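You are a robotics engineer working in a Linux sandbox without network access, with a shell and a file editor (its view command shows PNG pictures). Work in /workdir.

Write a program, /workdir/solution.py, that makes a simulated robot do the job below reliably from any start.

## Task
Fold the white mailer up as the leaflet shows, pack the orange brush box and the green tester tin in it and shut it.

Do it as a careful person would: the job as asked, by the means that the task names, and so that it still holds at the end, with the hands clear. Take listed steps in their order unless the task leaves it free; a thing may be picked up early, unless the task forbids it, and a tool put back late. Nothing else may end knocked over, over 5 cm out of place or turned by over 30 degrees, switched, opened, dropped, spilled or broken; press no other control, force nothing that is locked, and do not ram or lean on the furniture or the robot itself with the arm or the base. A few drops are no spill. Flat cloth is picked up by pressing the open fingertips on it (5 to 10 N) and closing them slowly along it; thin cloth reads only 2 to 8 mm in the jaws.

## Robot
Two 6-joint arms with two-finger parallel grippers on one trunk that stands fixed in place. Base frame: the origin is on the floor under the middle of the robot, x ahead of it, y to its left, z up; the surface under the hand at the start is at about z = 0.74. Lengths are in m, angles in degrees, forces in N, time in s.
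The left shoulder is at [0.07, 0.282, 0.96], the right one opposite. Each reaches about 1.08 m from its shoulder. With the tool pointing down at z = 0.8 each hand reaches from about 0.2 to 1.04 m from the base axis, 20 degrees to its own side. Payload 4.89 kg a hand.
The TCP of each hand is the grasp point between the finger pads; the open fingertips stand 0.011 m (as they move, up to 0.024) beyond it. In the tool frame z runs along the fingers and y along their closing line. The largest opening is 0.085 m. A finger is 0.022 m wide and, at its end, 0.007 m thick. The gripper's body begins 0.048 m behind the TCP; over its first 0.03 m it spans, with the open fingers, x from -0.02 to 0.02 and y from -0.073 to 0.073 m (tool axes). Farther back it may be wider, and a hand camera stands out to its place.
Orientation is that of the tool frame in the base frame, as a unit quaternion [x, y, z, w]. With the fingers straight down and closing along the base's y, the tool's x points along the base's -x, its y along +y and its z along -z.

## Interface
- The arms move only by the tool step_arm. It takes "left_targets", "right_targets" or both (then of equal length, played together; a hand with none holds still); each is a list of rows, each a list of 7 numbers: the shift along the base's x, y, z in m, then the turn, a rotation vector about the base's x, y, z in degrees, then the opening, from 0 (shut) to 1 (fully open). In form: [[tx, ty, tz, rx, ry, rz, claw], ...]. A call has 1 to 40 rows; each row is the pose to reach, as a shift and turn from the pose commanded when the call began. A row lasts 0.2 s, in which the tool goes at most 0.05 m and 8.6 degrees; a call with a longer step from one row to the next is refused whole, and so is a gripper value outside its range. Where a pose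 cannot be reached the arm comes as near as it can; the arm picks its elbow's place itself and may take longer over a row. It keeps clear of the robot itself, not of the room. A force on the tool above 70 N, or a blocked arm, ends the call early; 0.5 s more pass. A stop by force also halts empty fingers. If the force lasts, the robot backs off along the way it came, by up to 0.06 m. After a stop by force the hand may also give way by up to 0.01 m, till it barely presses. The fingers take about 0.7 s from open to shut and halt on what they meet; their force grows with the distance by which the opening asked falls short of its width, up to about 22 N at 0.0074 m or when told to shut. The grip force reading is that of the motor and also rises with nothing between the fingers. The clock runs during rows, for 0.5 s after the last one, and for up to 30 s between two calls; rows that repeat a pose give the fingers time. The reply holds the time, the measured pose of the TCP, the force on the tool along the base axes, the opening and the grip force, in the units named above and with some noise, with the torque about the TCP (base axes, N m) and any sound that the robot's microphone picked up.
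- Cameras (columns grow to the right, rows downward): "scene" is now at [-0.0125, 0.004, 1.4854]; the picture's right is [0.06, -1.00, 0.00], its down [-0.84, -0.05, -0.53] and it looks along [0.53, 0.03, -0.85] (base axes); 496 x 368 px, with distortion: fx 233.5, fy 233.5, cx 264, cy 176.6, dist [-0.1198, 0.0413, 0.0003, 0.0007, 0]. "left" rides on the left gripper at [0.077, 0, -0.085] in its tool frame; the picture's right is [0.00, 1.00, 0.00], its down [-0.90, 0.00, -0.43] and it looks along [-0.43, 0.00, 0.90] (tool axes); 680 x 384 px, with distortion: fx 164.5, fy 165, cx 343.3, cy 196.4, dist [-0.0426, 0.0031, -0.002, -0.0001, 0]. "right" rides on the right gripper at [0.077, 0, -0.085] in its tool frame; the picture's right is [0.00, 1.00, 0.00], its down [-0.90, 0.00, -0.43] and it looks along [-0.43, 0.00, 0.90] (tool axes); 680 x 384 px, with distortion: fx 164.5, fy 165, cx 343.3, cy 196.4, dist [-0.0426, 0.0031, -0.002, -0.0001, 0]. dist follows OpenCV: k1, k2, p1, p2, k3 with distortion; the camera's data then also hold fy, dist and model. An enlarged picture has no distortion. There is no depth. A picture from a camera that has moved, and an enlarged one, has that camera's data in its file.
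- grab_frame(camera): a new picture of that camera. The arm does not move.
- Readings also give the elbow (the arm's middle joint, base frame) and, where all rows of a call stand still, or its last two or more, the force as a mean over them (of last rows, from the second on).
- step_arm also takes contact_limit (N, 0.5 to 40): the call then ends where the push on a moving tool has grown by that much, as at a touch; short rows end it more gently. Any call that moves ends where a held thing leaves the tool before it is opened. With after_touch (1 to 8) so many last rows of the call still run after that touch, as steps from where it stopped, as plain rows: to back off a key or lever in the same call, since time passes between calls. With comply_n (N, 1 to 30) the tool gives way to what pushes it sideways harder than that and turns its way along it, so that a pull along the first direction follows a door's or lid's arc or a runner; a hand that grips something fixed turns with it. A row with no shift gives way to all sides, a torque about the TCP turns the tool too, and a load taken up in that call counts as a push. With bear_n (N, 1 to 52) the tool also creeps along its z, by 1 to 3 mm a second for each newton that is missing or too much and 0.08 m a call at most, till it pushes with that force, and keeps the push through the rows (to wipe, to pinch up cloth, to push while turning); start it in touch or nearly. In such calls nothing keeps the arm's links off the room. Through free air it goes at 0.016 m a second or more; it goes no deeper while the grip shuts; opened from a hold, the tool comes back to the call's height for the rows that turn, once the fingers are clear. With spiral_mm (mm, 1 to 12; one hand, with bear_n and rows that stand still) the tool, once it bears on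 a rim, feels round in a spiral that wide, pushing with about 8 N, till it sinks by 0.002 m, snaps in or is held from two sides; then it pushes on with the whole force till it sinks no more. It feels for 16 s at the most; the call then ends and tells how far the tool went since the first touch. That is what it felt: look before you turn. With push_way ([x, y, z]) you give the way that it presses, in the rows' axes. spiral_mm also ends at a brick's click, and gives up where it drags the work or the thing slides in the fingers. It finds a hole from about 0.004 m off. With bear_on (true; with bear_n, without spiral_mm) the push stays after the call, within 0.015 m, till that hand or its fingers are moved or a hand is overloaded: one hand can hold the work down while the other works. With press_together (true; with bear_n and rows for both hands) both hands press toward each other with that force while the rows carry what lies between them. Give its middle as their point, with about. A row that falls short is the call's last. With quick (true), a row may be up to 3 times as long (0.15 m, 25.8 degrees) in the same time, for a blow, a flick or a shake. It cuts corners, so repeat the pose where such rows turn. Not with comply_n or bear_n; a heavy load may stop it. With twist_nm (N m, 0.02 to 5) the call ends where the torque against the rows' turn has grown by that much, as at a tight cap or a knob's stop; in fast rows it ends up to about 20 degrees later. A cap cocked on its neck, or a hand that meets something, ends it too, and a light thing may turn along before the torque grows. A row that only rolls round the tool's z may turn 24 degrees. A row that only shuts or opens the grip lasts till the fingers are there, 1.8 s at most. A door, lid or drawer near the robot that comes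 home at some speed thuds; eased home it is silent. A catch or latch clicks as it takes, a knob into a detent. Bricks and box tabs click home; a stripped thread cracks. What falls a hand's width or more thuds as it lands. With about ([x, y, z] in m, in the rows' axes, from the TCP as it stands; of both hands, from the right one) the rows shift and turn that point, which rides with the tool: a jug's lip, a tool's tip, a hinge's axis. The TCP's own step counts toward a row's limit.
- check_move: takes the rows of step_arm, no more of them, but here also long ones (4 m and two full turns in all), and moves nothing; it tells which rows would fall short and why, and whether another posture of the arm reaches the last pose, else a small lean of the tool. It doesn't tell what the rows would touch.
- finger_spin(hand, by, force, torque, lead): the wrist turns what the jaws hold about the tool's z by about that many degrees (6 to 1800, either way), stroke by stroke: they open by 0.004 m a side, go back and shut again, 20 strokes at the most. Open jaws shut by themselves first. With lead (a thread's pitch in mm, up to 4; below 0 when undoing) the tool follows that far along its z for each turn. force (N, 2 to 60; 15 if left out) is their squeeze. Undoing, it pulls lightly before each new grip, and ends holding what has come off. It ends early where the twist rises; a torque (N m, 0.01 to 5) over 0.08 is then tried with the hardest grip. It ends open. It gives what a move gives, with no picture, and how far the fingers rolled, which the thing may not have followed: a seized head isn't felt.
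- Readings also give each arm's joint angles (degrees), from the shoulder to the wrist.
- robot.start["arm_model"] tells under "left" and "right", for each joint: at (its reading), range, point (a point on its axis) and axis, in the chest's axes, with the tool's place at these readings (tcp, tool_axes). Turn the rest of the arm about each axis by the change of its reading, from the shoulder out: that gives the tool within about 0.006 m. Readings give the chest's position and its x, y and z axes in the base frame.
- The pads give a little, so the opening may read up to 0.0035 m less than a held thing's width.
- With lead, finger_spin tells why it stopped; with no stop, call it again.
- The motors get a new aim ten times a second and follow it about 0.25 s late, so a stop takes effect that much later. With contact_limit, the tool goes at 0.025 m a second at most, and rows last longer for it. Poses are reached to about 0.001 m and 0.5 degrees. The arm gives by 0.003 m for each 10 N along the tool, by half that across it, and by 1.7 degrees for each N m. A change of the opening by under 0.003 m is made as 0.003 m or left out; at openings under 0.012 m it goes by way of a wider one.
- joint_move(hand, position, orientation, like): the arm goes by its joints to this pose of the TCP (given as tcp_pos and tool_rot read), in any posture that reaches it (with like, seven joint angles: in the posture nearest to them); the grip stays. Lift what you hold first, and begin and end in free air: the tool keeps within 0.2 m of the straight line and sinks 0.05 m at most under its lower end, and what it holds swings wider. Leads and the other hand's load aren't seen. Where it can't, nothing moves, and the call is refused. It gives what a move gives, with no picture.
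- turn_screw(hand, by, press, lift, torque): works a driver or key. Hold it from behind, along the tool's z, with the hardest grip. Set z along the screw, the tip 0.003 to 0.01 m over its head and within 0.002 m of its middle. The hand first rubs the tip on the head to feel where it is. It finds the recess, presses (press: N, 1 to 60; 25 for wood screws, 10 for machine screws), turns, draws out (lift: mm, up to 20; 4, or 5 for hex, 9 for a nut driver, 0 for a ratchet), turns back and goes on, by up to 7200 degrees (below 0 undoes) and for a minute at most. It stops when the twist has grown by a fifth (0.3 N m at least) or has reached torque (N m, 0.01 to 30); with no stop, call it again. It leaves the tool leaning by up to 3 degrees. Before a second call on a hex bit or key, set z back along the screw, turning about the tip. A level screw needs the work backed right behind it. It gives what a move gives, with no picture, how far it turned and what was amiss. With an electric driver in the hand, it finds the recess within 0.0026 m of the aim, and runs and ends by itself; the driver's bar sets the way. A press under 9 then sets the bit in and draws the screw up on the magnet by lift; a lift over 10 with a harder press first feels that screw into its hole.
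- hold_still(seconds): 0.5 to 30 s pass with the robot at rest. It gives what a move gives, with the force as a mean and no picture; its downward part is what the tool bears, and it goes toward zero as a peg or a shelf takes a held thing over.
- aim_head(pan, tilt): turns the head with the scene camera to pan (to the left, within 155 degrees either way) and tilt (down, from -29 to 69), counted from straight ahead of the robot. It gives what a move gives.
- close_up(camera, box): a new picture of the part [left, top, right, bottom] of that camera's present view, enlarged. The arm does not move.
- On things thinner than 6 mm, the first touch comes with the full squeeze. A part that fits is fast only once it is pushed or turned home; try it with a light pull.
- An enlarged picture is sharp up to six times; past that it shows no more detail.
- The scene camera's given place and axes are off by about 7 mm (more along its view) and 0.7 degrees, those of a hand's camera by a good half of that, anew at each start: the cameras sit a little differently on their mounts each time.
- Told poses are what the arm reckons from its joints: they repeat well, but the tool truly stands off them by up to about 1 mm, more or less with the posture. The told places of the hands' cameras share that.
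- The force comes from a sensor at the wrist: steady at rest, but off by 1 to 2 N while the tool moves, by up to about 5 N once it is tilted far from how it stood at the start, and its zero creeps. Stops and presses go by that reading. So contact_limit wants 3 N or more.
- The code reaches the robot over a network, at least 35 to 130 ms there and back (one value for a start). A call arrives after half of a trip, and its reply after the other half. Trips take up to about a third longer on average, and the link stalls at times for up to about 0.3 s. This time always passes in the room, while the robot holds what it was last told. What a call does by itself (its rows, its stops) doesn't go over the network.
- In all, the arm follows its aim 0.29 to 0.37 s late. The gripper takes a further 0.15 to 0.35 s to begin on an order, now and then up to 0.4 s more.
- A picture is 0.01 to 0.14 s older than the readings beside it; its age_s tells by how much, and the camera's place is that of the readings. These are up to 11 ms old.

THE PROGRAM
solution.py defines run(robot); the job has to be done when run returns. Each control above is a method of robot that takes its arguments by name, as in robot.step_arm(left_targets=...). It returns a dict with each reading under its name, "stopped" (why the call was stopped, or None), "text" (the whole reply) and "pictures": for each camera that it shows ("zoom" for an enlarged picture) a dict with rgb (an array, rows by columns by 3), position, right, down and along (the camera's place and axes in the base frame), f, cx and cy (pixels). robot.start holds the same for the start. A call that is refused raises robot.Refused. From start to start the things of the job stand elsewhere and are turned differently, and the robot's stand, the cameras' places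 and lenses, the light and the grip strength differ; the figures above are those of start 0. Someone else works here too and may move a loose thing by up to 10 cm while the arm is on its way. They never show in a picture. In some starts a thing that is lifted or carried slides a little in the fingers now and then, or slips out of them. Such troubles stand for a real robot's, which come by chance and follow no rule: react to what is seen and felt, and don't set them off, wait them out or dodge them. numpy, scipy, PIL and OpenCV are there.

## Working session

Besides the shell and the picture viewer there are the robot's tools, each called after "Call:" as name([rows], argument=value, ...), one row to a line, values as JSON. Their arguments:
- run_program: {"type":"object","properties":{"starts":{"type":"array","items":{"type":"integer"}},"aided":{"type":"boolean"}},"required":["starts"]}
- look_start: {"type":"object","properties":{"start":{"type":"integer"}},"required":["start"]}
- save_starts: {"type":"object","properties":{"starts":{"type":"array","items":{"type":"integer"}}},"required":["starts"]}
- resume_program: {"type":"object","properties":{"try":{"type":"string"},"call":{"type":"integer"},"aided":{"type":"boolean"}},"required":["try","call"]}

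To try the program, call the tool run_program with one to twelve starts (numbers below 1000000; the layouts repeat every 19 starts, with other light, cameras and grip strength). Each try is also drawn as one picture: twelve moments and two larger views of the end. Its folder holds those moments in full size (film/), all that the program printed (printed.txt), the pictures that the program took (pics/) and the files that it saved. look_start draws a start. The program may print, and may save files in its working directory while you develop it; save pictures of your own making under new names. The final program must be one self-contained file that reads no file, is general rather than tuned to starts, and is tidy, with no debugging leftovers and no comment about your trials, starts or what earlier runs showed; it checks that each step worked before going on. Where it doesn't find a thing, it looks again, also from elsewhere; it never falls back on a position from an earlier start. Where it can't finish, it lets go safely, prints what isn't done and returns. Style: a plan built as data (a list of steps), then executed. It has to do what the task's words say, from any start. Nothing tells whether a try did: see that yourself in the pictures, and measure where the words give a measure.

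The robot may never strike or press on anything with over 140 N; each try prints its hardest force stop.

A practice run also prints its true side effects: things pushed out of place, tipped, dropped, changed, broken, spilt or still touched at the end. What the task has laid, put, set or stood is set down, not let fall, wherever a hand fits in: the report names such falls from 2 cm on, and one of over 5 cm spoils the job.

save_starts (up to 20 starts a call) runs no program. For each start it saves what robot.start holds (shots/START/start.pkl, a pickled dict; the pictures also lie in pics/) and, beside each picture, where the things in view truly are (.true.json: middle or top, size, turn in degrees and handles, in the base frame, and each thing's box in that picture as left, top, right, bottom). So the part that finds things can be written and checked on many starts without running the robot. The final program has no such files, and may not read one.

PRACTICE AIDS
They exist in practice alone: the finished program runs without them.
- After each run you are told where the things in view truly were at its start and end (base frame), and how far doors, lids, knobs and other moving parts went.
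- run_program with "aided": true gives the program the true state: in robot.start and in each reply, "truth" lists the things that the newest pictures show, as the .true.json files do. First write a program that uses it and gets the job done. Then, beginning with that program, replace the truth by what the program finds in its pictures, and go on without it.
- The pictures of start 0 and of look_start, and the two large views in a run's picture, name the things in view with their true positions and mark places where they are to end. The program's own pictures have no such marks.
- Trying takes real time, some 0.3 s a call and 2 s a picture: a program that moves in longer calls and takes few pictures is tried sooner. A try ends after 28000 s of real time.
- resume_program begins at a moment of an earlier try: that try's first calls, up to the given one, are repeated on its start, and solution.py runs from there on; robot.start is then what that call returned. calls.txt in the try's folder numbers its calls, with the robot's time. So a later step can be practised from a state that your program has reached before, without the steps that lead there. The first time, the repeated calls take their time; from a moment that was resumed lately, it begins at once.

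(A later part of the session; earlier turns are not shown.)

```bash
cd /workdir/src; cat g_poses.py j_job.py k_run.py
```

```text
# ---------------------------------------------------------------- poses at the mailer (of the right hand)

FRONT_CREASE, BACK_CREASE = np.array([0, -53.5, 0.8]), np.array([0, 53.5, 0.8])
INNER_FINGER = 1


def touching(axes, opening, point, normal, finger=0):
    """The pose whose fingertip lies against the face through point; finger is its side along the tool's y."""
    profile = [(9, 0, 0), (9, 7, 0), (11, 0, 2), (11, 7, 2), (7.5, 12.5, 7)]
    corners = np.array([[face * x, side * (opening / 2 + y), -z] for x, y, z in profile for face in (-1, 1)
                        for side in ((finger,) if finger else (-1, 1))]) @ axes.T
    pad = axes[:, 1] * finger * opening / 2
    return Pose(point - pad + normal * (CARD / 2 - ((corners - pad) @ normal).min()), axes, opening)


def on_card(u, v, axes, opening):
    """The pose whose fingertips rest on card that lies flat."""
    return Pose([u, v, CARD + 11 * abs(axes[2, 0]) + (opening / 2 + 7) * abs(axes[2, 1])], axes, opening)


FLOOR_HOLD = on_card(5, 28, rot(Z, 60) @ tool(35, 0, 0), 50)
SIDE_HOLD = on_card(170, 0, tool(30, 0, 0), 60)
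FRONT_EDGE = Pose([25, -120.7, 0], tool())
LID_WEDGE = Pose([56, 228, 12], tool(54, 0, 180))
SIDE_WEDGE = Pose([176, -3, 8.5], tool(50))
WALL_SEAT = Pose([83, -5, 58.5], tool(0, -12))
BACKSTOP = touching(rot(Z, 16) @ tool(60), 0, np.array([10, 53.5, 32]), V)
LID_PRESS = Pose([0, -30, 54], tool(), 60)


def front_grip(angle, boxed=False):
    """Astride the front wall as it stands at that angle; boxed, between the side walls."""
    pose = Pose([25, -53.5, 25], tool(15, 0, 0), 24) if boxed else Pose([35, -53.5, 22], tool(25, 0, 0), 30)
    return pose.turned(U, 90 - angle, FRONT_CREASE)


def lid_grip(angle, height=130):
    return Pose([55, 53.5, height], tool(45, 0, 0), 44).turned(U, angle - 90, BACK_CREASE)


def lid_push(angle):
    """Behind the lid's far end, with the back wall at that angle."""
    along, inward = rot(U, angle).T[1:]
    gap = 10 * abs(cos(angle)) + 7.5 * sin(angle) + 13 * max(0, cos(angle))
    return Pose(BACK_CREASE + 56 * U + 174 * along - gap * inward - Z, LID_WEDGE.axes)


def ear_push(end, angle):
    """Outside the front ear (end -1) or the back ear (end 1), folded in by that angle."""
    along, outward = np.array([cos(angle), -end * sin(angle), 0]), np.array([sin(angle), end * cos(angle), 0])
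    dodge = np.interp(angle, [60, 147], [0, 1]) * (end > 0)
    hinge = np.array([83.4, end * 54.3, 11 + 1.5 * dodge])
    return touching(tool(40, -20 * dodge), 0, hinge + np.interp(angle, [30, 80], [38, 34]) * along, outward)


def side_push(angle, opening=0):
    """Under the side panels as they rise, still in one plane, to that angle."""
    along, inward = rot(V, -angle).T[::2]
    return touching(tool(50, -np.interp(angle, [30, 90], [0, 10])), opening,
                    np.array([85.8, -3, 0.8]) + 92 * along, -inward, INNER_FINGER)


def side_roll(angle):
    """One finger turns the inner wall over by that angle while the other backs the outer wall."""
    inward, along = rot(V, -angle).T[::2] * [[-1], [1]]
    point = (np.array([85.8, -3, 54.8]) + 4.8 * rot(V, -angle / 2)[:, 2]
             + np.interp(angle, [90, 150], [33, 44]) * along)
    lean = np.interp(angle, [30, 90, 125], [50, 30, 0])
    shut = touching(tool(lean, -10), 0, point, -inward, INNER_FINGER)
    opening = (87 - shut.tip[0]) / cos(lean) if angle >= 90 else 45
    return touching(shut.axes, opening, point, -inward, INNER_FINGER)


def wing_push(angle):
    """Outside the wing of the upright lid, folded in by that angle."""
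    along, outward = np.array([cos(angle), -sin(angle), 0]), np.array([sin(angle), cos(angle), 0])
    axes = rot(Z, np.interp(angle, [0, 60, 150, 175], [12, 0, -35, -45])) @ tool(np.interp(angle, [120, 175], [50, 57]))
    return touching(axes, 0, np.array([77.5, 54, 90]) + 30 * along, outward)


def flap_push(angle):
    """Behind the flap of the upright lid, folded in by that angle."""
    outward, along = rot(U, angle).T[1:]
    return touching(tool(40, np.interp(angle, [0, 60], [15, 0])), 0, np.array([25, 53.5, 158.5]) + 34 * along, outward)


def flap_tuck(lid, flap):
    """The near finger of the open hand on the flap, with lid and flap at these angles."""
    outward, along = rot(U, lid + flap).T[1:]
    crease = np.array([0, 53.5, 54]) + 104.5 * rot(U, lid)[:, 2]
    return touching(tool(0, 0, 0), 70, crease + 24 * along, outward, 1)


def thing_grip(thing):
    """The hand on a thing, in the frame that it has in the mailer."""
    return Pose([0, 0, 7], tool(0, -15), 80) if thing is TIN else Pose([0, 0, 6], tool(0, 0, 0), 62)


PACKED_AT = {BRUSH: np.array([0, -30, 0]), TIN: np.array([0, 21, 0])}


# ---------------------------------------------------------------- the job

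class Job:
    """What the robot knows of the mailer and the things, and the skills that it works them with."""

    def __init__(self, robot):
        self.robot, self.arms, self.eyes = robot, Arms(robot, TABLE_HEIGHT), Eyes(robot)
        self.mailer, self.angles, self.things, self.packed = None, {}, {}, set()
        self.layout, self.holding = None, None

    # ---- finding

    def survey(self):
        """Find the blank, feel the table's height, set the cameras right and map the table."""
        for hand in HANDS:
            self.arms.rest(hand)
        self.mailer = self.find_blank()
        self.things = {thing: self.find(thing) for thing in (BRUSH, TIN)}
        self.mailer = Frame(*self.mailer.place, self.feel_table())
        self.set_cameras()
        self.things = {thing: self.find(thing) for thing in self.things}
        self.layout = Layout(Table(self.eyes.view("scene"), self.mailer, self.things), self.mailer,
                             self.robot.start["arm_model"])

    def find_blank(self):
        middle = Frame(470, -40, -90, TABLE_HEIGHT)
        for pan, tilt in ((0, 56), (20, 50), (-20, 50), (0, 64)):
            view = self.eyes.aim(pan, tilt)
            blank = find_mailer(view, whiteness(view, middle.origin), middle, {}, 340, 180)
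            view = self.eyes.zoom(blank.to_base(FLAT_RIM), 50)
            white = whiteness(view, blank.to_base(60 * V))
            blank = find_mailer(view, white, blank, {}, 20, 3)
            if np.mean(edge_support(view, white, blank, {}, 4)[RIM_CUT] > 0) > 0.55:
                return blank
        raise Trouble("the white mailer is nowhere to be seen")

    def feel_table(self):
        """The table's height, from a touch on the blank where no thing lies."""
        places = self.mailer.to_base([[0, 0, 0], [0, 80, 0], [0, 160, 0]])
        place = max(places, key=lambda place: min(
            130, *(np.linalg.norm(place - frame.origin) for frame in self.things.values())))
        hand = "left" if place[1] > 0 else "right"
        self.arms.frame = Frame(*place[:2], -90, place[2])
        touch = Pose(0 * Z, tool())
        self.arms.come(hand, touch.by(z=35))
        if not self.arms.move(hand, touch.by(z=-30), step=2, contact_limit=3):
            raise Trouble("no table is felt under the blank")
        self.arms.bear(hand, 3, -Z)
        height = self.arms.measured(hand).tip[2] - CARD
        self.arms.rest(hand)
        return height

    def set_cameras(self):
        views = [("scene", self.eyes.zoom(self.mailer.to_base(FLAT_RIM), 50))]
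        x, y, z = self.mailer.to_base(60 * V)
        self.arms.frame = Frame(np.clip(x, 400, 560), np.clip(y, -50, 50), -90, z)
        for hand in HANDS:
            for u, height, camera in ((150, 150, -90), (0, 110, -20), (-100, 150, -90), (0, 110, -160)):
                pose = Pose([u, 0, height], tool(camera=camera), FULL_OPENING).of(hand)
                (self.arms.come if u > 0 else self.arms.travel)(hand, pose)
                views.append((hand, self.eyes.view(hand)))
            self.arms.rest(hand)
        views.append(("scene", self.eyes.zoom(self.mailer.to_base(FLAT_RIM), 50)))
        mailer, fixes, agreement = calibrate(views, self.mailer)
        if agreement < 0.9:
            raise Trouble("the pictures of the blank do not agree")
        self.mailer, self.eyes.fixes = mailer, fixes

    def sights(self, thing):
        """Views in which to seek a thing, each with the point to seek around and how far."""
        height = self.mailer.origin[2]
        if thing in self.things:
            known = self.things[thing].origin
            yield self.eyes.zoom(known[None], 150), known, 120
        yield self.eyes.view("scene"), np.array([520, -40, height]), 480
        for x, y in ((420, 160), (420, -240), (660, 160), (660, -240)):
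            yield self.eyes.zoom(np.array([[x, y, height]]), 200), np.array([x, y, height]), 250
        for hand in HANDS:
            for x in (420, 600):
                self.arms.frame = Frame(x, -200 * SIDE[hand], -90, height)
                self.arms.come(hand, Pose(TRAVEL_HEIGHT * Z, tool(), FULL_OPENING))
                view, below = self.eyes.view(hand), self.arms.frame.origin
                self.arms.rest(hand)
                yield view, below, 280

    def find(self, thing):
        for view, around, reach in self.sights(thing):
            frame = find_thing(view, thing, around, reach)
            if frame:
                return frame
        raise Trouble(f"the {thing.name} is nowhere to be seen")

    def card_points(self):
        """Points all over the mailer as it is folded now."""
        turns, shifts = fold(self.angles)
        flat = np.array([[u, v, 0] for u in range(-195, 196, 15) for v in range(-105, 260, 15)])
        owner = np.concatenate([panel_at(flat), RIM_PANEL])
        points = np.einsum("nij,nj->ni", turns[owner], np.vstack([flat, RIM_POINTS])) + shifts[owner]
        return self.mailer.to_base(points[owner >= 0])

    def look(self):
        """Bring the mailer's place up to date; gives how far it has moved."""
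        before = self.mailer
        view = self.eyes.zoom(self.card_points(), 40)
        white = whiteness(view, before.origin)
        start = find_mailer(view, white, before, self.angles, 110, 30)
        loose = {name: 4 for name, angle in self.angles.items()}
        self.mailer, self.angles = fit_mailer(view, white, start, self.angles, loose)
        self.arms.frame = self.mailer
        return gap_between(before, self.mailer)

    # ---- the things

    def pick_up(self, thing, hand, grip):
        arms, expected = self.arms, self.things[thing]
        arms.frame = expected
        arms.come(hand, grip.by(z=40))
        seen = find_thing(self.eyes.view(hand), thing, expected.origin, 40)
        if not seen:
            raise Trouble(f"the {thing.name} is no longer where it was")
        turn = 0 if thing is TIN else wrap(seen.yaw - expected.yaw, 180)
        arms.frame = self.things[thing] = Frame(*seen.origin[:2], expected.yaw + turn, seen.origin[2])
        arms.travel(hand, grip.by(z=35), grip.by(z=16))
        if arms.move(hand, grip, step=4, contact_limit=5):
            raise Trouble(f"the fingers met something beside the {thing.name}")
        if abs(arms.jaws(hand, thing.width - 7, 5) - thing.width + 1) > 4:
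            raise Trouble(f"the {thing.name} is not in the fingers")
        self.holding = hand, thing
        arms.move(hand, arms.at(hand).by(z=25), step=10, loaded=True)
        return grip.opened(thing.width - 7)

    def set_down(self, hand, pose, opening):
        """Lower what the hand holds to that pose, till it stands, and let go."""
        self.arms.move(hand, pose.by(z=12), step=10, loaded=True)
        self.arms.move(hand, pose.by(z=-4), step=2, contact_limit=3, loaded=True)
        self.arms.move(hand, *[self.arms.at(hand).by(z=0.5).opened(opening)] * 4)
        self.holding = None

    def obstacles(self, thing):
        others = [frame.to_base(other.outline + other.height * Z) for other, frame in self.things.items()
                  if other is not thing]
        return np.vstack([self.card_points(), *others])

    def park(self, thing, shapes):
        """Take the thing off these shapes."""
        layout, frame = self.layout, self.things[thing]
        shapes = shapes + [other_frame.to_base(rectangle(other.length / 2 + 25, -other.width / 2 - 25, other.width / 2 + 25))
                           for other, other_frame in self.things.items() if other is not thing]
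        choices = []
        for hand in HANDS:
            taking, grip = layout.best_grip(thing, frame, hand, self.obstacles(thing))
            setting, spot = layout.parking(thing, frame, hand, grip, layout.table.room(shapes))
            choices.append((taking + setting, hand, grip, spot))
        _, hand, grip, spot = min(choices)
        held = self.pick_up(thing, hand, grip)
        height = 25 if "front" not in self.angles or gap_between(frame, spot) < 130 else TRAVEL_HEIGHT
        self.arms.move(hand, held.by(z=height), step=20, loaded=True)
        self.arms.frame = self.things[thing] = spot
        self.arms.move(hand, held.by(z=height), step=15, turn=5, loaded=True)
        self.set_down(hand, held, thing.width + 22)
        self.arms.rest(hand)

    def clear_way(self, stage):
        shapes = self.layout.swept(self.mailer, stage)
        room = self.layout.table.room(shapes)
        for thing in self.things.keys() - self.packed:
            self.things[thing] = self.find(thing)
        for thing in (BRUSH, TIN):
            if thing not in self.packed and self.layout.table.top.read(room, self.things[thing].to_base(thing.outline)).min() < 5:
                self.park(thing, shapes)
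        self.arms.frame = self.mailer

    def pack(self, thing):
        arms = self.arms
        frame = self.things[thing] = self.find(thing)
        choices = [(*self.layout.best_grip(thing, frame, hand, self.obstacles(thing)), hand) for hand in HANDS]
        _, grip, hand = min(choices, key=lambda choice: choice[0])
        self.pick_up(thing, hand, grip)
        arms.frame = self.mailer
        lifted = arms.at(hand)
        inside = thing_grip(thing).of(hand).opened(lifted.opening).by(v=-11 if thing is BRUSH else PACKED_AT[TIN][1], z=CARD)
        beside = math.copysign(max(190, abs(lifted.tip[0])), lifted.tip[0])
        arms.move(hand, lifted.by(u=beside - lifted.tip[0]), Pose([math.copysign(190, beside), -30, 35], inside.axes, inside.opening),
                  step=20, turn=6, loaded=True)
        arms.move(hand, arms.at(hand).at_height(75), inside.by(v=-30 - inside.tip[1]).at_height(75), inside.at_height(62), step=15, loaded=True)
        self.eyes.view(hand)
        self.set_down(hand, inside, 40 if thing is BRUSH else 66)
        arms.move(hand, arms.at(hand).by(v=-5, z=50), arms.at(hand).by(v=-35, z=90), step=15)
        if thing is BRUSH:
            behind = Pose([0, 28, 9], tool(0, -20), 50)
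            arms.move(hand, behind.by(v=-60, z=90), behind.by(v=-10, z=60), behind, step=15)
            arms.move(hand, behind.by(v=-27), step=3)
            arms.move(hand, behind.by(v=-20), behind.by(v=-45, z=90), step=15)
        arms.move(hand, Pose([0, -30, 95], tool(0, 0, 0), 40).of(hand))
        self.eyes.view(hand)
        self.packed.add(thing)
        self.withdraw(hand, u=120, v=-20, z=20)

    # ---- holding and moving the mailer

    def withdraw(self, hand, u=0, v=0, z=0):
        """Step away, u counted toward the hand's own side, and go to rest."""
        self.arms.move(hand, self.arms.at(hand).by(SIDE[hand] * u, v, z), step=15)
        self.arms.rest(hand)

    def approach(self, hand, *path):
        """Come close to the mailer and make sure that it is still there."""
        self.arms.come(hand, *(pose.of(hand) for pose in path))
        if self.look() > 8:
            raise Trouble("the mailer has been moved")

    def follow(self, hand, *path, **options):
        return self.arms.move(hand, *(pose.of(hand) for pose in path), **options)

    def hold_down(self, hand, pose, force):
        self.approach(hand, pose.by(z=25))
        self.follow(hand, pose.by(z=3), step=8)
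        self.arms.bear(hand, force, -Z, bear_on=True)

    def pinch(self, hand, pose):
        self.follow(hand, pose, step=15)
        if self.arms.jaws(hand, 0, 5) > 5:
            raise Trouble("the fingers hold more than the card")
        return pose.opened(0)

    def grip_front(self, hand, boxed=False):
        pose = front_grip(self.angles["front"], boxed)
        self.approach(hand, pose.by(u=100, v=-40, z=110), pose.by(v=-8, z=70), pose.by(z=45))
        return self.pinch(hand, pose)

    def release_front(self, hand):
        self.arms.jaws(hand, 26, 3)
        self.arms.move(hand, self.arms.at(hand).by(z=45), self.arms.at(hand).by(v=-25, z=65), step=15)
        self.withdraw(hand, u=100, v=-10, z=30)

    def grip_lid(self, hand, height=130):
        pose = lid_grip(self.angles["back"], height)
        self.approach(hand, pose.back(110))
        self.pinch(hand, pose)
        self.tilt_lid(hand, 90, height)

    def tilt_lid(self, hand, angle, height=130):
        self.follow(hand, lid_grip(angle, height).opened(0), step=4, turn=2)

    def release_lid(self, hand):
        self.arms.jaws(hand, 44, 3)
        self.arms.move(hand, self.arms.at(hand).back(110), step=15)
        self.arms.rest(hand)

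    def carry_mailer(self, stage):
        """Take the mailer by its front wall toward its spot, a quarter turn at a time."""
        path = [self.mailer, *self.layout.carry_path(self.mailer, stage)[:9]]
        hand = min(HANDS, key=lambda hand: sum(self.layout.grip_cost(frame, hand, front_grip(85).of(hand)) for frame in path))
        grip = self.grip_front(hand).of(hand)
        lifted = [self.mailer.pose_from_base(frame.pose_to_base(grip.by(z=2))) for frame in [self.mailer, *path[1:]]]
        self.arms.move(hand, *lifted, lifted[-1].by(z=-2), step=10, turn=3)
        self.arms.frame = self.mailer = path[-1]
        self.release_front(hand)

    def prepare(self, stage):
        """See to it that nothing is in the way and, once it has a wall to be held by, that the mailer is at its spot."""
        for _ in range(5):
            self.look()
            placed = self.layout.accepts(stage, self.mailer) or self.angles.get("front", 0) < 60
            self.clear_way(stage)
            if placed:
                return
            self.carry_mailer(stage)
        raise Trouble("the mailer does not come to its place")

    # ---- folding

    def raise_front(self):
        """Ride a fingertip up the front wall's edge, then push the wall over far enough to stay up."""
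        arms, cost = self.arms, partial(self.layout.grip_cost, self.mailer)
        hand = min(HANDS, key=lambda hand: cost(hand, FRONT_EDGE.of(hand)) + cost(OTHER[hand], FLOOR_HOLD.of(OTHER[hand]))
                   + SIDE[hand] * (self.mailer.axes @ FRONT_EDGE.tip)[1])
        self.hold_down(OTHER[hand], FLOOR_HOLD, 35)
        arms.come(hand, FRONT_EDGE.by(z=4).of(hand))
        self.follow(hand, FRONT_EDGE.by(z=-4), step=1, contact_limit=3)
        arms.bear(hand, 4, V, *[arms.at(hand).by(z=0.3)] * 7)
        arms.bear(hand, 11, V)
        self.ride_edge(hand, 0, 30, 11)
        arms.move(hand, arms.at(hand).by(v=-14))
        self.follow(hand, FRONT_EDGE.by(v=-3, z=12), FRONT_EDGE.by(z=1.5), step=8)
        arms.bear(hand, 4, V)
        self.ride_edge(hand, 11.5, 46, 5)
        self.follow(hand, *(Pose([25, v, z], tool()) for v, z in ((-60, 28), (-34, 28), (-27.5, 24))), step=4)
        arms.wait(10)
        self.follow(hand, Pose([25, -34, 30], tool()), Pose([25, -85, 45], tool()), step=10)
        self.withdraw(hand, v=-10, z=30)
        self.withdraw(OTHER[hand], z=25)
        self.angles["front"] = 85

    def ride_edge(self, hand, start, end, force):
        here = self.arms.at(hand)
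        self.arms.bear(hand, force, V, *(here.by(v=53 * (cos(start) - cos(angle)), z=53 * (sin(angle) - sin(start)))
                                         for angle in np.arange(start + 2.3, end, 2.3)))

    def lift_lid(self):
        """Tip the mailer by its front wall, get the other hand under the lid and swing that up."""
        grip = self.grip_front("right")
        self.arms.come("left", LID_WEDGE.by(u=95, v=10, z=50).of("left"))
        self.follow("right", grip.turned(V, 14, 197 * U), step=4, turn=2)
        self.follow("left", LID_WEDGE.by(u=80, v=8), LID_WEDGE, step=10)
        self.follow("right", grip, step=4, turn=2)
        self.release_front("right")
        self.arms.come("right", SIDE_HOLD.by(z=25))
        self.follow("right", SIDE_HOLD.by(z=3), step=8)
        self.arms.bear("right", 25, -Z, bear_on=True)
        self.bend_back(15)

    def stand_back(self):
        self.hold_down("right", SIDE_HOLD, 25)
        start = self.angles["back"] - 10
        self.arms.come("left", lid_push(start).by(u=130).of("left"), lid_push(start).of("left"))
        self.bend_back(start)

    def bend_back(self, start):
        """Push the lid over as far as the arm reaches."""
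        top = max([100] + [angle for angle in range(110, 151, 10)
                           if self.layout.reach_margins(self.mailer, "left", lid_push(angle).of("left")).min() > 10])
        self.follow("left", *map(lid_push, [*np.arange(start, top, 15), top]), step=8)
        self.arms.wait(10)
        self.angles["back"] = 0.57 * top
        self.follow("left", *map(lid_push, np.linspace(top, self.angles["back"] - 15, 7)), step=15)
        self.withdraw("left", u=130)
        self.withdraw("right", z=25)

    def fold_ears(self, hand):
        self.grip_front(OTHER[hand])
        self.arms.come(hand, ear_push(-1, -25).by(u=35, z=10).of(hand))
        for end, name in ((-1, "front"), (1, "back")):
            self.follow(hand, ear_push(end, -25).by(u=35, z=5), ear_push(end, -25), step=20)
            self.follow(hand, *(ear_push(end, angle) for angle in range(0, 151, 15)), step=6)
            self.arms.wait(6)
            self.follow(hand, *(ear_push(end, angle) for angle in range(135, 59, -15)), ear_push(end, 60).by(u=45, z=5), step=10)
            self.angles[f"{hand} {name} ear"] = 86
        self.withdraw(hand, u=30, z=30)
        self.release_front(OTHER[hand])

    def fold_side(self, hand):
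        """Tip the mailer by its lid to get under the side, stand that up and roll it over the ears."""
        other = OTHER[hand]
        pivot = 86 if f"{other} outer" in self.angles else 197
        self.grip_lid(other)
        self.arms.come(hand, SIDE_WEDGE.by(u=49, z=32).of(hand))
        upright = lid_grip(90).opened(0)
        self.follow(other, upright.turned(V, math.degrees(36 / (197 + pivot)), pivot * U), step=4, turn=2)
        self.follow(hand, SIDE_WEDGE.by(u=34), SIDE_WEDGE, step=10)
        self.follow(other, upright, step=4, turn=2)
        self.tilt_lid(other, 78)
        self.follow(hand, *(side_push(angle, 45 * (angle > 60)) for angle in range(15, 91, 15)), step=6)
        self.tilt_lid(other, 90)
        self.follow(hand, *map(side_roll, (15, 30, 45, 60, 75, 90, 100, 110, 120, 135, 150, 160)), step=3, turn=3)
        pinch = side_roll(180)
        pinch = Pose([83.4, *pinch.tip[1:]], pinch.axes)
        self.follow(hand, side_roll(170), pinch.opened(8), *[pinch] * 7, step=2)
        self.follow(hand, *[pinch.opened(35)] * 4, pinch.opened(35).by(z=60))
        self.angles.update({f"{hand} outer": 90, f"{hand} top": 95, f"{hand} inner": 84, "back": 88, "front": 88})
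        self.follow(hand, WALL_SEAT.by(z=25), WALL_SEAT.by(z=2), step=15)
        for force in (5, 10):
            self.arms.bear(hand, force, -Z)
        self.arms.move(hand, self.arms.at(hand).by(z=30))
        self.withdraw(hand, u=100, v=-35, z=30)
        self.release_lid(other)

    def fold_flap(self):
        self.grip_lid("left", 112)
        self.arms.come("right", flap_push(-25).by(u=60, z=45), flap_push(-25))
        self.follow("right", *map(flap_push, range(0, 106, 15)), step=5)
        self.arms.wait(6)
        self.follow("right", *map(flap_push, range(90, 29, -15)), step=10)
        self.withdraw("right", u=130, z=20)
        self.release_lid("left")
        self.angles["flap"] = 58

    def fold_wing(self, hand):
        self.grip_front(OTHER[hand], boxed=True)
        self.arms.come(hand, wing_push(-25).by(u=70, z=30).of(hand), wing_push(-25).of(hand))
        self.follow(hand, *map(wing_push, [*range(0, 170, 15), 172]), step=5)
        self.arms.wait(6)
        self.follow(hand, *map(wing_push, range(165, 59, -15)), step=10)
        self.withdraw(hand, u=100, z=40)
        self.release_front(OTHER[hand])
        self.angles[f"{hand} wing"] = 90

    def tuck_lid(self):
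        """Draw the lid down by its flap, so that the flap slips in behind the front wall."""
        self.approach("left", BACKSTOP.by(u=120, v=35, z=40))
        self.follow("left", BACKSTOP.by(v=15), BACKSTOP.by(v=1), step=20)
        self.arms.come("right", flap_tuck(0, 50).by(z=40), flap_tuck(0, 50))
        self.follow("right", *(flap_tuck(*angles) for angles in (
            (0, 65), (8, 72), (15, 75), (22, 78), (30, 82), (38, 88), (45, 94), (50, 99), (55, 104), (59, 107),
            (62, 108), (67, 107), (72, 104))), step=4)
        wide = self.arms.at("right").by(v=-7.5).opened(FULL_OPENING)
        self.follow("right", *[wide] * 3, wide.at_height(55.5), step=2)
        self.arms.wait(6)
        self.withdraw("right", z=40)
        self.follow("left", BACKSTOP.by(v=20))
        self.withdraw("left", u=120, v=10, z=60)
        self.angles.update({"lid": 85, "flap": 95})

    def press_lid(self):
        self.approach("right", LID_PRESS.by(z=25))
        self.follow("right", LID_PRESS.by(z=8), LID_PRESS.by(z=-1.5), LID_PRESS, step=2)
        self.arms.wait(6)
        self.withdraw("right", z=40)
        self.angles.update({"lid": 90, "flap": 90})

    # ---- when a step goes wrong

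    def let_go(self):
        """Set down or release whatever is held, and take both hands away."""
        arms = self.arms
        for hand in HANDS:
            arms.adopt(hand)
            if arms.at(hand).tip[2] < TRAVEL_HEIGHT - 5:
                arms.jaws(hand, max(arms.opening(hand) + 15, 30))
                arms.move(hand, arms.at(hand).back(70), step=10)
            arms.rest(hand)


# ---------------------------------------------------------------- the plan

Step = namedtuple("Step", "name stage act done")
ATTEMPTS = 3


def make_plan(job):
    ok = lambda: True
    return [
        Step("find the mailer and the things", None, job.survey, ok),
        Step("raise the front wall", "flat", job.raise_front, ok),
        Step("lift the lid", "flat", job.lift_lid, ok),
        Step("stand the back wall up", "box", lambda: job.angles["back"] > 78 or job.stand_back(), ok),
        *(Step(f"fold in the {hand} ears", "box", partial(job.fold_ears, hand), ok) for hand in HANDS),
        *(Step(f"fold the {hand} side wall over the ears", "box", partial(job.fold_side, hand), ok) for hand in HANDS),
        *(Step(f"pack the {thing.name}", "box", partial(job.pack, thing), ok) for thing in (BRUSH, TIN)),
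        Step("fold the flap", "box", job.fold_flap, ok),
        *(Step(f"fold in the {hand} wing", "box", partial(job.fold_wing, hand), ok) for hand in HANDS),
        Step("tuck the lid in", "box", job.tuck_lid, ok),
        Step("press the lid shut", "box", job.press_lid, ok),
    ]


def carry_out(job, step):
    for _ in range(ATTEMPTS):
        try:
            if step.stage:
                job.prepare(step.stage)
            step.act()
            if step.done():
                return True
        except (Trouble, job.robot.Refused) as trouble:
            print(f"{step.name}: {trouble}")
            job.let_go()
    return False


def run(robot):
    job = Job(robot)
    plan = make_plan(job)
    for number, step in enumerate(plan):
        if not carry_out(job, step):
            print("Not done:", "; ".join(step.name for step in plan[number:]))
            return
    print("The mailer is folded, packed and shut.")
```

```bash
cd /workdir/src; cat d_view.py e_things.py i_eyes.py
```

```text
# ---------------------------------------------------------------- pictures

class View:
    """A picture with its camera; fix is a shift and a turn of the camera along its own axes."""

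    def __init__(self, picture, fix=np.zeros(6)):
        self.picture = picture
        self.rgb = np.asarray(picture["rgb"], np.float32)
        self.focus = np.array([picture["f"], picture.get("fy", picture["f"])])
        self.middle = np.array([picture["cx"], picture["cy"]]) - 0.5
        self.correct(fix)

    def correct(self, fix):
        axes = np.column_stack([self.picture[name] for name in ("right", "down", "along")])
        self.eye = 1000 * np.array(self.picture["position"]) + axes @ fix[:3]
        self.axes = axes @ Rotation.from_rotvec(fix[3:], degrees=True).as_matrix()

    def project(self, points):
        """Pixels of points in the base frame; those out of the lens's field land far outside."""
        seen = (points - self.eye) @ self.axes
        flat = seen[..., :2] / np.maximum(seen[..., 2:], 1e-3)
        r2 = (flat ** 2).sum(-1, keepdims=True)
        if self.picture.get("dist") is not None:
            k1, k2, p1, p2, k3 = self.picture["dist"]
            flat = (flat * (1 + k1 * r2 + k2 * r2 ** 2 + k3 * r2 ** 3 + 2 * flat @ [[p2], [p1]]) + r2 * [p2, p1])
        return np.where(r2 < 6, self.middle + self.focus * flat, -1e4)

    def shows(self, pixels, margin=2):
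        return ((pixels >= margin) & (pixels <= np.array(self.rgb.shape[1::-1]) - 1 - margin)).all(-1)

    def scale(self, points):
        """Pixels a mm at these points."""
        return self.focus[0] / np.linalg.norm(points - self.eye, axis=-1)


def sample(image, pixels):
    pixels = pixels.astype(np.float32)
    flat = pixels.reshape(len(pixels), -1, 2)
    values = cv2.remap(image, flat[..., 0], flat[..., 1], cv2.INTER_LINEAR, borderMode=cv2.BORDER_REPLICATE)
    return values.reshape(pixels.shape[:-1] + image.shape[2:])


def whiteness(view, around):
    """About 1 on white card and 0 on the wood around that point, in light or in shadow."""
    steps = np.linspace(-240, 240, 49)
    pixels = view.project(around + np.array([[x, y, 0] for x in steps for y in steps]))
    red, _, blue = sample(view.rgb, pixels[view.shows(pixels)]).T
    wood = np.percentile(blue / (red + 1), 25)
    white = view.rgb[..., 2] - 0.85 * wood * view.rgb[..., 0]
    low, high = np.percentile(blue - 0.85 * wood * red, [25, 96])
    return ((white - low) / max(high - low, 10)).astype(np.float32)


Edges = namedtuple("Edges", "points along outward")


def edge_normals(view, edges):
    pixels = view.project(edges.points)
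    along = unit(view.project(edges.points + edges.along) - pixels + 1e-9)
    normals = along[:, ::-1] * (1, -1)
    sense = np.sign(((view.project(edges.points + edges.outward) - pixels) * normals).sum(-1))
    return pixels, along, normals * sense[:, None]


def trace_edges(view, image, edges, span):
    """Seeks, within span mm across each edge, where the image drops outward.

    Gives the pixels found, the edges' normals in the picture and the heights of the drops.
    """
    pixels, along, normals = edge_normals(view, edges)
    spans = np.maximum(span * view.scale(edges.points), 1.5)
    reach = math.ceil(spans.max()) + 3
    across = np.arange(-reach, reach + 0.25, 0.5)
    lines = pixels[:, None] + across[:, None] * normals[:, None]
    profile = np.mean([sample(image, lines + shift * along[:, None]) for shift in (-1.5, 0, 1.5)], 0)
    drop = -8 * ndimage.gaussian_filter1d(profile, 1.2, order=1)
    peaks = (drop >= np.roll(drop, 1, 1)) & (drop > np.roll(drop, -1, 1)) & (np.abs(across) <= spans[:, None])
    merit = np.where(peaks, np.sqrt(np.maximum(drop, 0)) * (1 - 0.5 * (across / spans[:, None]) ** 2), 0)
    best = np.clip(merit.argmax(1), 1, len(across) - 2)
    before, height, after = (drop[np.arange(len(best)), best + i] for i in (-1, 0, 1))
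    offset = across[best] + 0.25 * np.clip((after - before) / np.maximum(2 * height - before - after, 1e-6), -1, 1)
    found = (merit.max(1) > 0) & view.shows(pixels, 4)
    return pixels + offset[:, None] * normals, normals, np.where(found, height, 0)


def settle(values, prior, spread, misfit):
    """A few robust Gauss-Newton steps; misfit gives residuals in units of their expected size."""
    values = np.array(values, float)
    for _ in range(3):
        residual = misfit(values)
        slopes = np.column_stack([(misfit(values + 0.02 * step) - residual) / 0.02 for step in np.eye(len(values))])
        weighted = slopes.T / (1 + residual ** 2 / 4)
        values -= np.linalg.solve(weighted @ slopes + np.diag(spread ** -2.0),
                                  weighted @ residual + (values - prior) / spread ** 2)
    return values


def mailer_edges(frame, angles, eye, chosen=None):
    """The rims of the faces turned to the eye, and which of them have wood or a cut face beyond."""
    turns, shifts = fold(angles)
    eye = frame.from_base(eye)
    turn, normal = turns[RIM_PANEL], turns[RIM_PANEL, :, 2]
    points = np.einsum("nij,nj->ni", turn, RIM_POINTS) + shifts[RIM_PANEL]
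    outward = np.einsum("nij,nj->ni", turn, RIM_OUTWARD)
    sight = unit(eye - points)
    facing = (normal * sight).sum(-1)
    points = points + CARD / 2 * np.sign(facing)[:, None] * normal
    along = np.cross(normal, outward)
    beyond = np.cross(along, sight) * np.sign(facing)[:, None]
    if chosen is None:
        def covered(probes, from_distance):
            start = np.einsum("pij,npi->npj", turns, probes[:, None] - shifts)
            way = np.einsum("pij,ni->npj", turns, sight)
            distance = -start[..., 2] / np.where(np.abs(way[..., 2]) < 1e-6, 1e-6, way[..., 2])
            hit = panel_at(start + distance[..., None] * way) == np.arange(len(turns))
            return (hit & (distance > from_distance)).any(1)

        cut_face_shows = RIM_CUT & ((outward * sight).sum(-1) > 0.35)
        chosen = ((np.abs(facing) > 0.06) & ~covered(points - 1.5 * beyond, 1.5) & ~covered(points + beyond, 4)
                  & (cut_face_shows | ~(covered(points + 1.5 * beyond, -1e3) | covered(points + 4 * beyond, -1e3))))
    return Edges(frame.to_base(points[chosen]), along[chosen] @ frame.axes.T, beyond[chosen] @ frame.axes.T), chosen


class TopView:
    """A grid of square cells on a level plane; rows run along the base's x, columns along its y."""

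    def __init__(self, middle, half, cell):
        self.cell = cell
        steps = np.arange(-half, half + cell / 2, cell)
        self.points = np.stack([*np.meshgrid(middle[0] + steps, middle[1] + steps, indexing="ij"),
                                np.full((len(steps),) * 2, middle[2])], -1)
        self.corner = self.points[0, 0]

    def draw(self, view, image):
        """The image laid on the plane, and where the view shows the plane."""
        blur = 0.4 * self.cell * view.scale(self.points.mean((0, 1)))
        pixels = view.project(self.points)
        return sample(cv2.GaussianBlur(image, (0, 0), blur), pixels), view.shows(pixels)

    def cells(self, points):
        return (points[..., :2] - self.corner[:2]) / self.cell

    def read(self, image, points):
        cells = np.clip(np.round(self.cells(points)).astype(int), 0, len(image) - 1)
        return image[cells[..., 0], cells[..., 1]]


def search_mailer(view, white, frame, angles, reach, turn):
    """The few frames within reach and turn of this one where the mailer's outline matches best."""
    cell, half = 4, 68
    top = TopView(frame.origin, cell * (half + reach // cell), cell)
    image, shown = top.draw(view, white)
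    contrast = (np.clip((image - cv2.GaussianBlur(image, (0, 0), 3)) / 0.12, -1, 1) * shown).astype(np.float32)
    scores, frames = [], []
    for yaw in frame.yaw + np.arange(-turn, turn + 1, 3):
        edges, _ = mailer_edges(Frame(*frame.origin[:2], yaw, frame.origin[2]), angles, view.eye)
        pattern = np.zeros((2 * half + 1,) * 2, np.float32)
        for sign in (-1, 1):
            rays = edges.points - sign * 6 * edges.outward - view.eye
            flat = view.eye + rays * (frame.origin[2] - view.eye[2]) / rays[:, 2:] - frame.origin
            cells = np.clip(np.round(flat[:, :2] / cell).astype(int) + half, 0, 2 * half)
            np.add.at(pattern, (cells[:, 0], cells[:, 1]), sign / len(cells))
        match = cv2.matchTemplate(contrast, pattern, cv2.TM_CCORR)
        row, column = np.unravel_index(match.argmax(), match.shape)
        scores.append(match.max())
        frames.append(Frame(*top.points[row + half, column + half, :2], wrap(yaw + 90) - 90, frame.origin[2]))
    peaks = np.flatnonzero(scores == ndimage.maximum_filter1d(scores, 5))
    return [frames[i] for i in sorted(peaks, key=lambda i: -scores[i])[:3]]


EDGE_DROP = 0.12


def fit_mailer(view, white, frame, angles, loose, spans=(9, 5, 3, 2)):
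    """Refines the frame, and the angles named in loose (with their spreads), on the edges."""
    def unpack(values):
        return Frame(*values[:3], frame.origin[2]), {**angles, **dict(zip(loose, values[3:]))}

    prior = np.array([*frame.place, *[angles.get(name, 0) for name in loose], 0])
    values, spread = prior, np.array([20, 20, 10, *loose.values(), 0.1])
    for span in spans:
        edges, chosen = mailer_edges(*unpack(values), view.eye)
        found, normals, drop = trace_edges(view, white, edges, span)
        weight = np.clip(drop / EDGE_DROP - 1, 0, 1) / (0.15 * span * view.scale(edges.points))

        def misfit(trial):
            points = mailer_edges(*unpack(trial), view.eye, chosen)[0].points
            return weight * (((view.project(points) - found) * normals).sum(-1) + trial[-1])

        values = settle(values, prior, spread, misfit)
    return unpack(values)


def edge_support(view, white, frame, angles, span=2):
    """For each rim point: 1 where its edge is seen, -1 where it is missing, 0 where none is due."""
    edges, chosen = mailer_edges(frame, angles, view.eye)
    drop = trace_edges(view, white, edges, span)[2]
    support = np.zeros(len(chosen))
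    support[chosen] = np.clip(drop / EDGE_DROP - 2, -1, 1) * view.shows(view.project(edges.points), 4)
    return support


def find_mailer(view, white, frame, angles, reach, turn):
    fits = [fit_mailer(view, white, start, angles, {})[0]
            for start in search_mailer(view, white, frame, angles, reach, turn)]
    return max(fits, key=lambda fit: edge_support(view, white, fit, angles).sum())


def calibrate(views, frame):
    """Finds how each camera sits on its mount from pictures (camera, view) of the flat blank."""
    cameras = sorted({camera for camera, _ in views})
    whites = [whiteness(view, frame.to_base([0, 60, 0])) for _, view in views]
    prior = np.array([*frame.origin, frame.yaw] + [0] * 7 * len(cameras), float)
    spread = np.concatenate([[30, 30, 0.1, 5]] + [[8, 8, 12, 0.8, 0.8, 0.8, 0.3] if camera == "scene" else
                                                [4, 4, 6, 0.4, 0.4, 0.4, 0.3] for camera in cameras])

    def unpack(values):
        fixes = dict(zip(cameras, values[4:].reshape(-1, 7)))
        for camera, view in views:
            view.correct(fixes[camera][:6])
        return Frame(values[0], values[1], values[3], values[2]), fixes

    marks = []
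    for (_, view), white in zip(views, whites):
        edges, chosen = mailer_edges(find_mailer(view, white, frame, {}, 28, 3), {}, view.eye)
        marks.append((chosen, *trace_edges(view, white, edges, 3)))

    def misfit(values):
        trial, fixes = unpack(values)
        residuals = []
        for (camera, view), (chosen, found, normals, drop) in zip(views, marks):
            pixels = view.project(trial.to_base(RIM_POINTS[chosen] + CARD * Z))
            gaps = ((pixels - found) * normals).sum(-1) + fixes[camera][6]
            residuals.append(gaps * (drop > 2 * EDGE_DROP) / tolerance)
        return np.concatenate(residuals)

    values = prior
    for tolerance in (10, 2, 0.4, 0.3):
        values = settle(values, prior, spread, misfit)
    residuals = misfit(values)
    frame, fixes = unpack(values)
    return frame, {camera: fix[:6] for camera, fix in fixes.items()}, np.mean(np.abs(residuals[residuals != 0]) < 3)


# ---------------------------------------------------------------- the two things to pack

def wood_colour(view, around):
    steps = np.linspace(-150, 150, 31)
    pixels = view.project(around + np.array([[x, y, 0] for x in steps for y in steps]))
    colours = sample(view.rgb, pixels[view.shows(pixels)]) + 1
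    warm = colours[colours[:, 2] < 0.78 * colours[:, 0]]
    return np.median(warm, 0) if len(warm) > 20 else np.array([1, 0.78, 0.55]) * np.median(colours[:, 0])


def disc(radius, cell, half):
    steps = cell * np.arange(-half, half + 1)
    return np.clip((radius - np.hypot(steps[:, None], steps)) / cell + 0.5, 0, 1)


def spread_over(image, mask):
    return cv2.filter2D(image.astype(np.float32), -1, (mask / mask.sum()).astype(np.float32))


class Tin:
    """A low green cylinder with a white label on top."""

    name, length, width, height, label = "green tester tin", 54, 54, 17, 24.3
    outline = 27 * np.array([[cos(a), sin(a), 0] for a in range(0, 360, 30)])

    def tint(self, view, around):
        return view.rgb[..., 2] / (1.6 * wood_colour(view, around)[2])

    def match(self, view, top):
        """How well each cell fits as the middle of its top, and its yaw there."""
        around = top.points.mean((0, 1))
        wood, colours = wood_colour(view, around), top.draw(view, view.rgb)[0] + 4
        green = (np.clip((colours[..., 1] / colours[..., 0] * wood[0] / wood[1] - 1.15) / 0.15, 0, 1)
                 * np.clip((colours[..., 1] / colours[..., 2] - 1.1) / 0.15, 0, 1))
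        white, shown = top.draw(view, self.tint(view, around))
        within = partial(disc, cell=top.cell, half=17)
        contrast = spread_over(white, within(22)) - 0.75 * spread_over(white, within(28) - within(24.5))
        return 2 * contrast * np.clip(spread_over(green, within(33)) / 0.1, 0, 1) * shown, np.full(white.shape, -90.0)

    def edges(self, frame, eye):
        outward = np.array([[cos(a), sin(a), 0] for a in range(0, 360, 8)])
        return Edges(frame.origin + self.label * outward + self.height * Z, np.cross(Z, outward), outward)


class BrushBox:
    """A long orange carton with white print."""

    name, length, width, height = "orange brush box", 115, 34, 16
    corners = [(-57.5, -17), (57.5, -17), (57.5, 17), (-57.5, 17)]
    outline = np.array([[u, v, 0] for u in np.linspace(-57.5, 57.5, 7) for v in (-17, 17)])
    rim, outward = sample_outline(corners, 5)

    def tint(self, view, around):
        """How orange the picture is, with the print filled in."""
        red, green, _ = wood_colour(view, around)
        orange = (3.5 * (view.rgb[..., 0] / red - view.rgb[..., 1] / green)).astype(np.float32)
        size = 2 * math.ceil(9 * view.scale(around)) + 1
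        return cv2.morphologyEx(np.clip(1.8 * cv2.GaussianBlur(orange, (0, 0), 0.7), 0, 1), cv2.MORPH_CLOSE,
                                cv2.getStructuringElement(cv2.MORPH_ELLIPSE, (size, size)))

    def match(self, view, top):
        """How well each cell fits as the middle of its top, and its yaw there."""
        orange, shown = top.draw(view, self.tint(view, top.points.mean((0, 1))))
        orange = orange * shown
        x, y = np.meshgrid(*[top.cell * np.arange(-40, 41)] * 2, indexing="ij")
        yaws, scores = np.arange(-180, 0, 6.0), []
        for yaw in yaws:
            along, across = np.abs(x * cos(yaw) + y * sin(yaw)), np.abs(y * cos(yaw) - x * sin(yaw))
            ends = (along > 61) & (along < 76) & (across < 17)
            sides = (along < 55) & (across > 19) & (across < 32)
            scores.append(spread_over(orange, (along < 56) & (across < 16))
                          - 0.7 * spread_over(orange, ends) - 0.7 * spread_over(orange, sides))
        return np.max(scores, 0), yaws[np.argmax(scores, 0)]

    def edges(self, frame, eye):
        """Its silhouette: the foot of the sides that face the eye, the top rim of the others."""
        points, outward = frame.to_base(self.rim), self.outward @ frame.axes.T
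        points[:, 2] += self.height * (((eye - points) * outward).sum(-1) < 0)
        return Edges(points, np.cross(Z, outward), outward)


TIN, BRUSH = Tin(), BrushBox()


def fit_thing(view, tint, thing, frame):
    """Refines the thing's frame on its edges; also gives the share of them that is seen."""
    def unpack(values):
        return Frame(*values[:3], frame.origin[2])

    values = prior = np.array([*frame.place, 0])
    for span in (10, 8, 4, 2.5):
        edges = thing.edges(unpack(values), view.eye)
        found, normals, drop = trace_edges(view, tint, edges, span)
        weight = np.clip(drop / EDGE_DROP - 1, 0, 1) / (0.15 * span * view.scale(edges.points))

        def misfit(trial):
            points = thing.edges(unpack(trial), view.eye).points
            return weight * (((view.project(points) - found) * normals).sum(-1) + trial[-1])

        values = settle(values, prior, np.array([10, 10, 10, 0.5]), misfit)
    return unpack(values), np.mean(drop > 1.5 * EDGE_DROP)


def find_thing(view, thing, around, reach):
    """The thing's frame, if the view shows it within reach of that point on the table; else None."""
    top = TopView(around + thing.height * Z, reach + 80, 2)
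    scores, yaws = thing.match(view, top)
    scores = scores * (np.linalg.norm((top.points - around)[..., :2], axis=-1) < reach)
    peaks = np.argwhere((scores == ndimage.maximum_filter(scores, 21)) & (scores > 0.15))
    best, best_merit = None, 0
    for row, column in sorted(peaks, key=lambda peak: -scores[tuple(peak)])[:3]:
        start = Frame(*top.points[row, column, :2], yaws[row, column], around[2])
        frame, seen = fit_thing(view, thing.tint(view, start.origin), thing, start)
        if seen > 0.55 and seen * scores[row, column] > best_merit:
            best, best_merit = frame, seen * scores[row, column]
    return best



# ---------------------------------------------------------------- looking

TABLE_HEIGHT = 740


class Eyes:
    """Takes pictures, corrected for how each camera sits on its mount."""

    def __init__(self, robot):
        self.robot, self.scene = robot, None
        self.fixes = {camera: np.zeros(6) for camera in ("scene", *HANDS)}

    def view(self, camera):
        view = View(self.robot.grab_frame(camera=camera)["pictures"][camera], self.fixes[camera])
        if camera == "scene":
            self.scene = view
        return view

    def aim(self, pan, tilt):
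        self.robot.aim_head(pan=pan, tilt=tilt)
        return self.view("scene")

    def zoom(self, points, margin):
        """The part of the head's view that shows these points, with that margin around them."""
        size = np.array(self.scene.rgb.shape[1::-1])
        pixels = np.clip(self.scene.project(points), 0, size)
        half = np.ptp(pixels, axis=0) / 2 + margin * self.scene.scale(points.mean(0))
        half = size * min(0.5, (half / size).max())
        middle = np.clip((pixels.min(0) + pixels.max(0)) / 2, half, size - half)
        box = [int(round(edge)) for edge in (*(middle - half), *(middle + half))]
        return View(self.robot.close_up(camera="scene", box=box)["pictures"]["zoom"], self.fixes["scene"])
```

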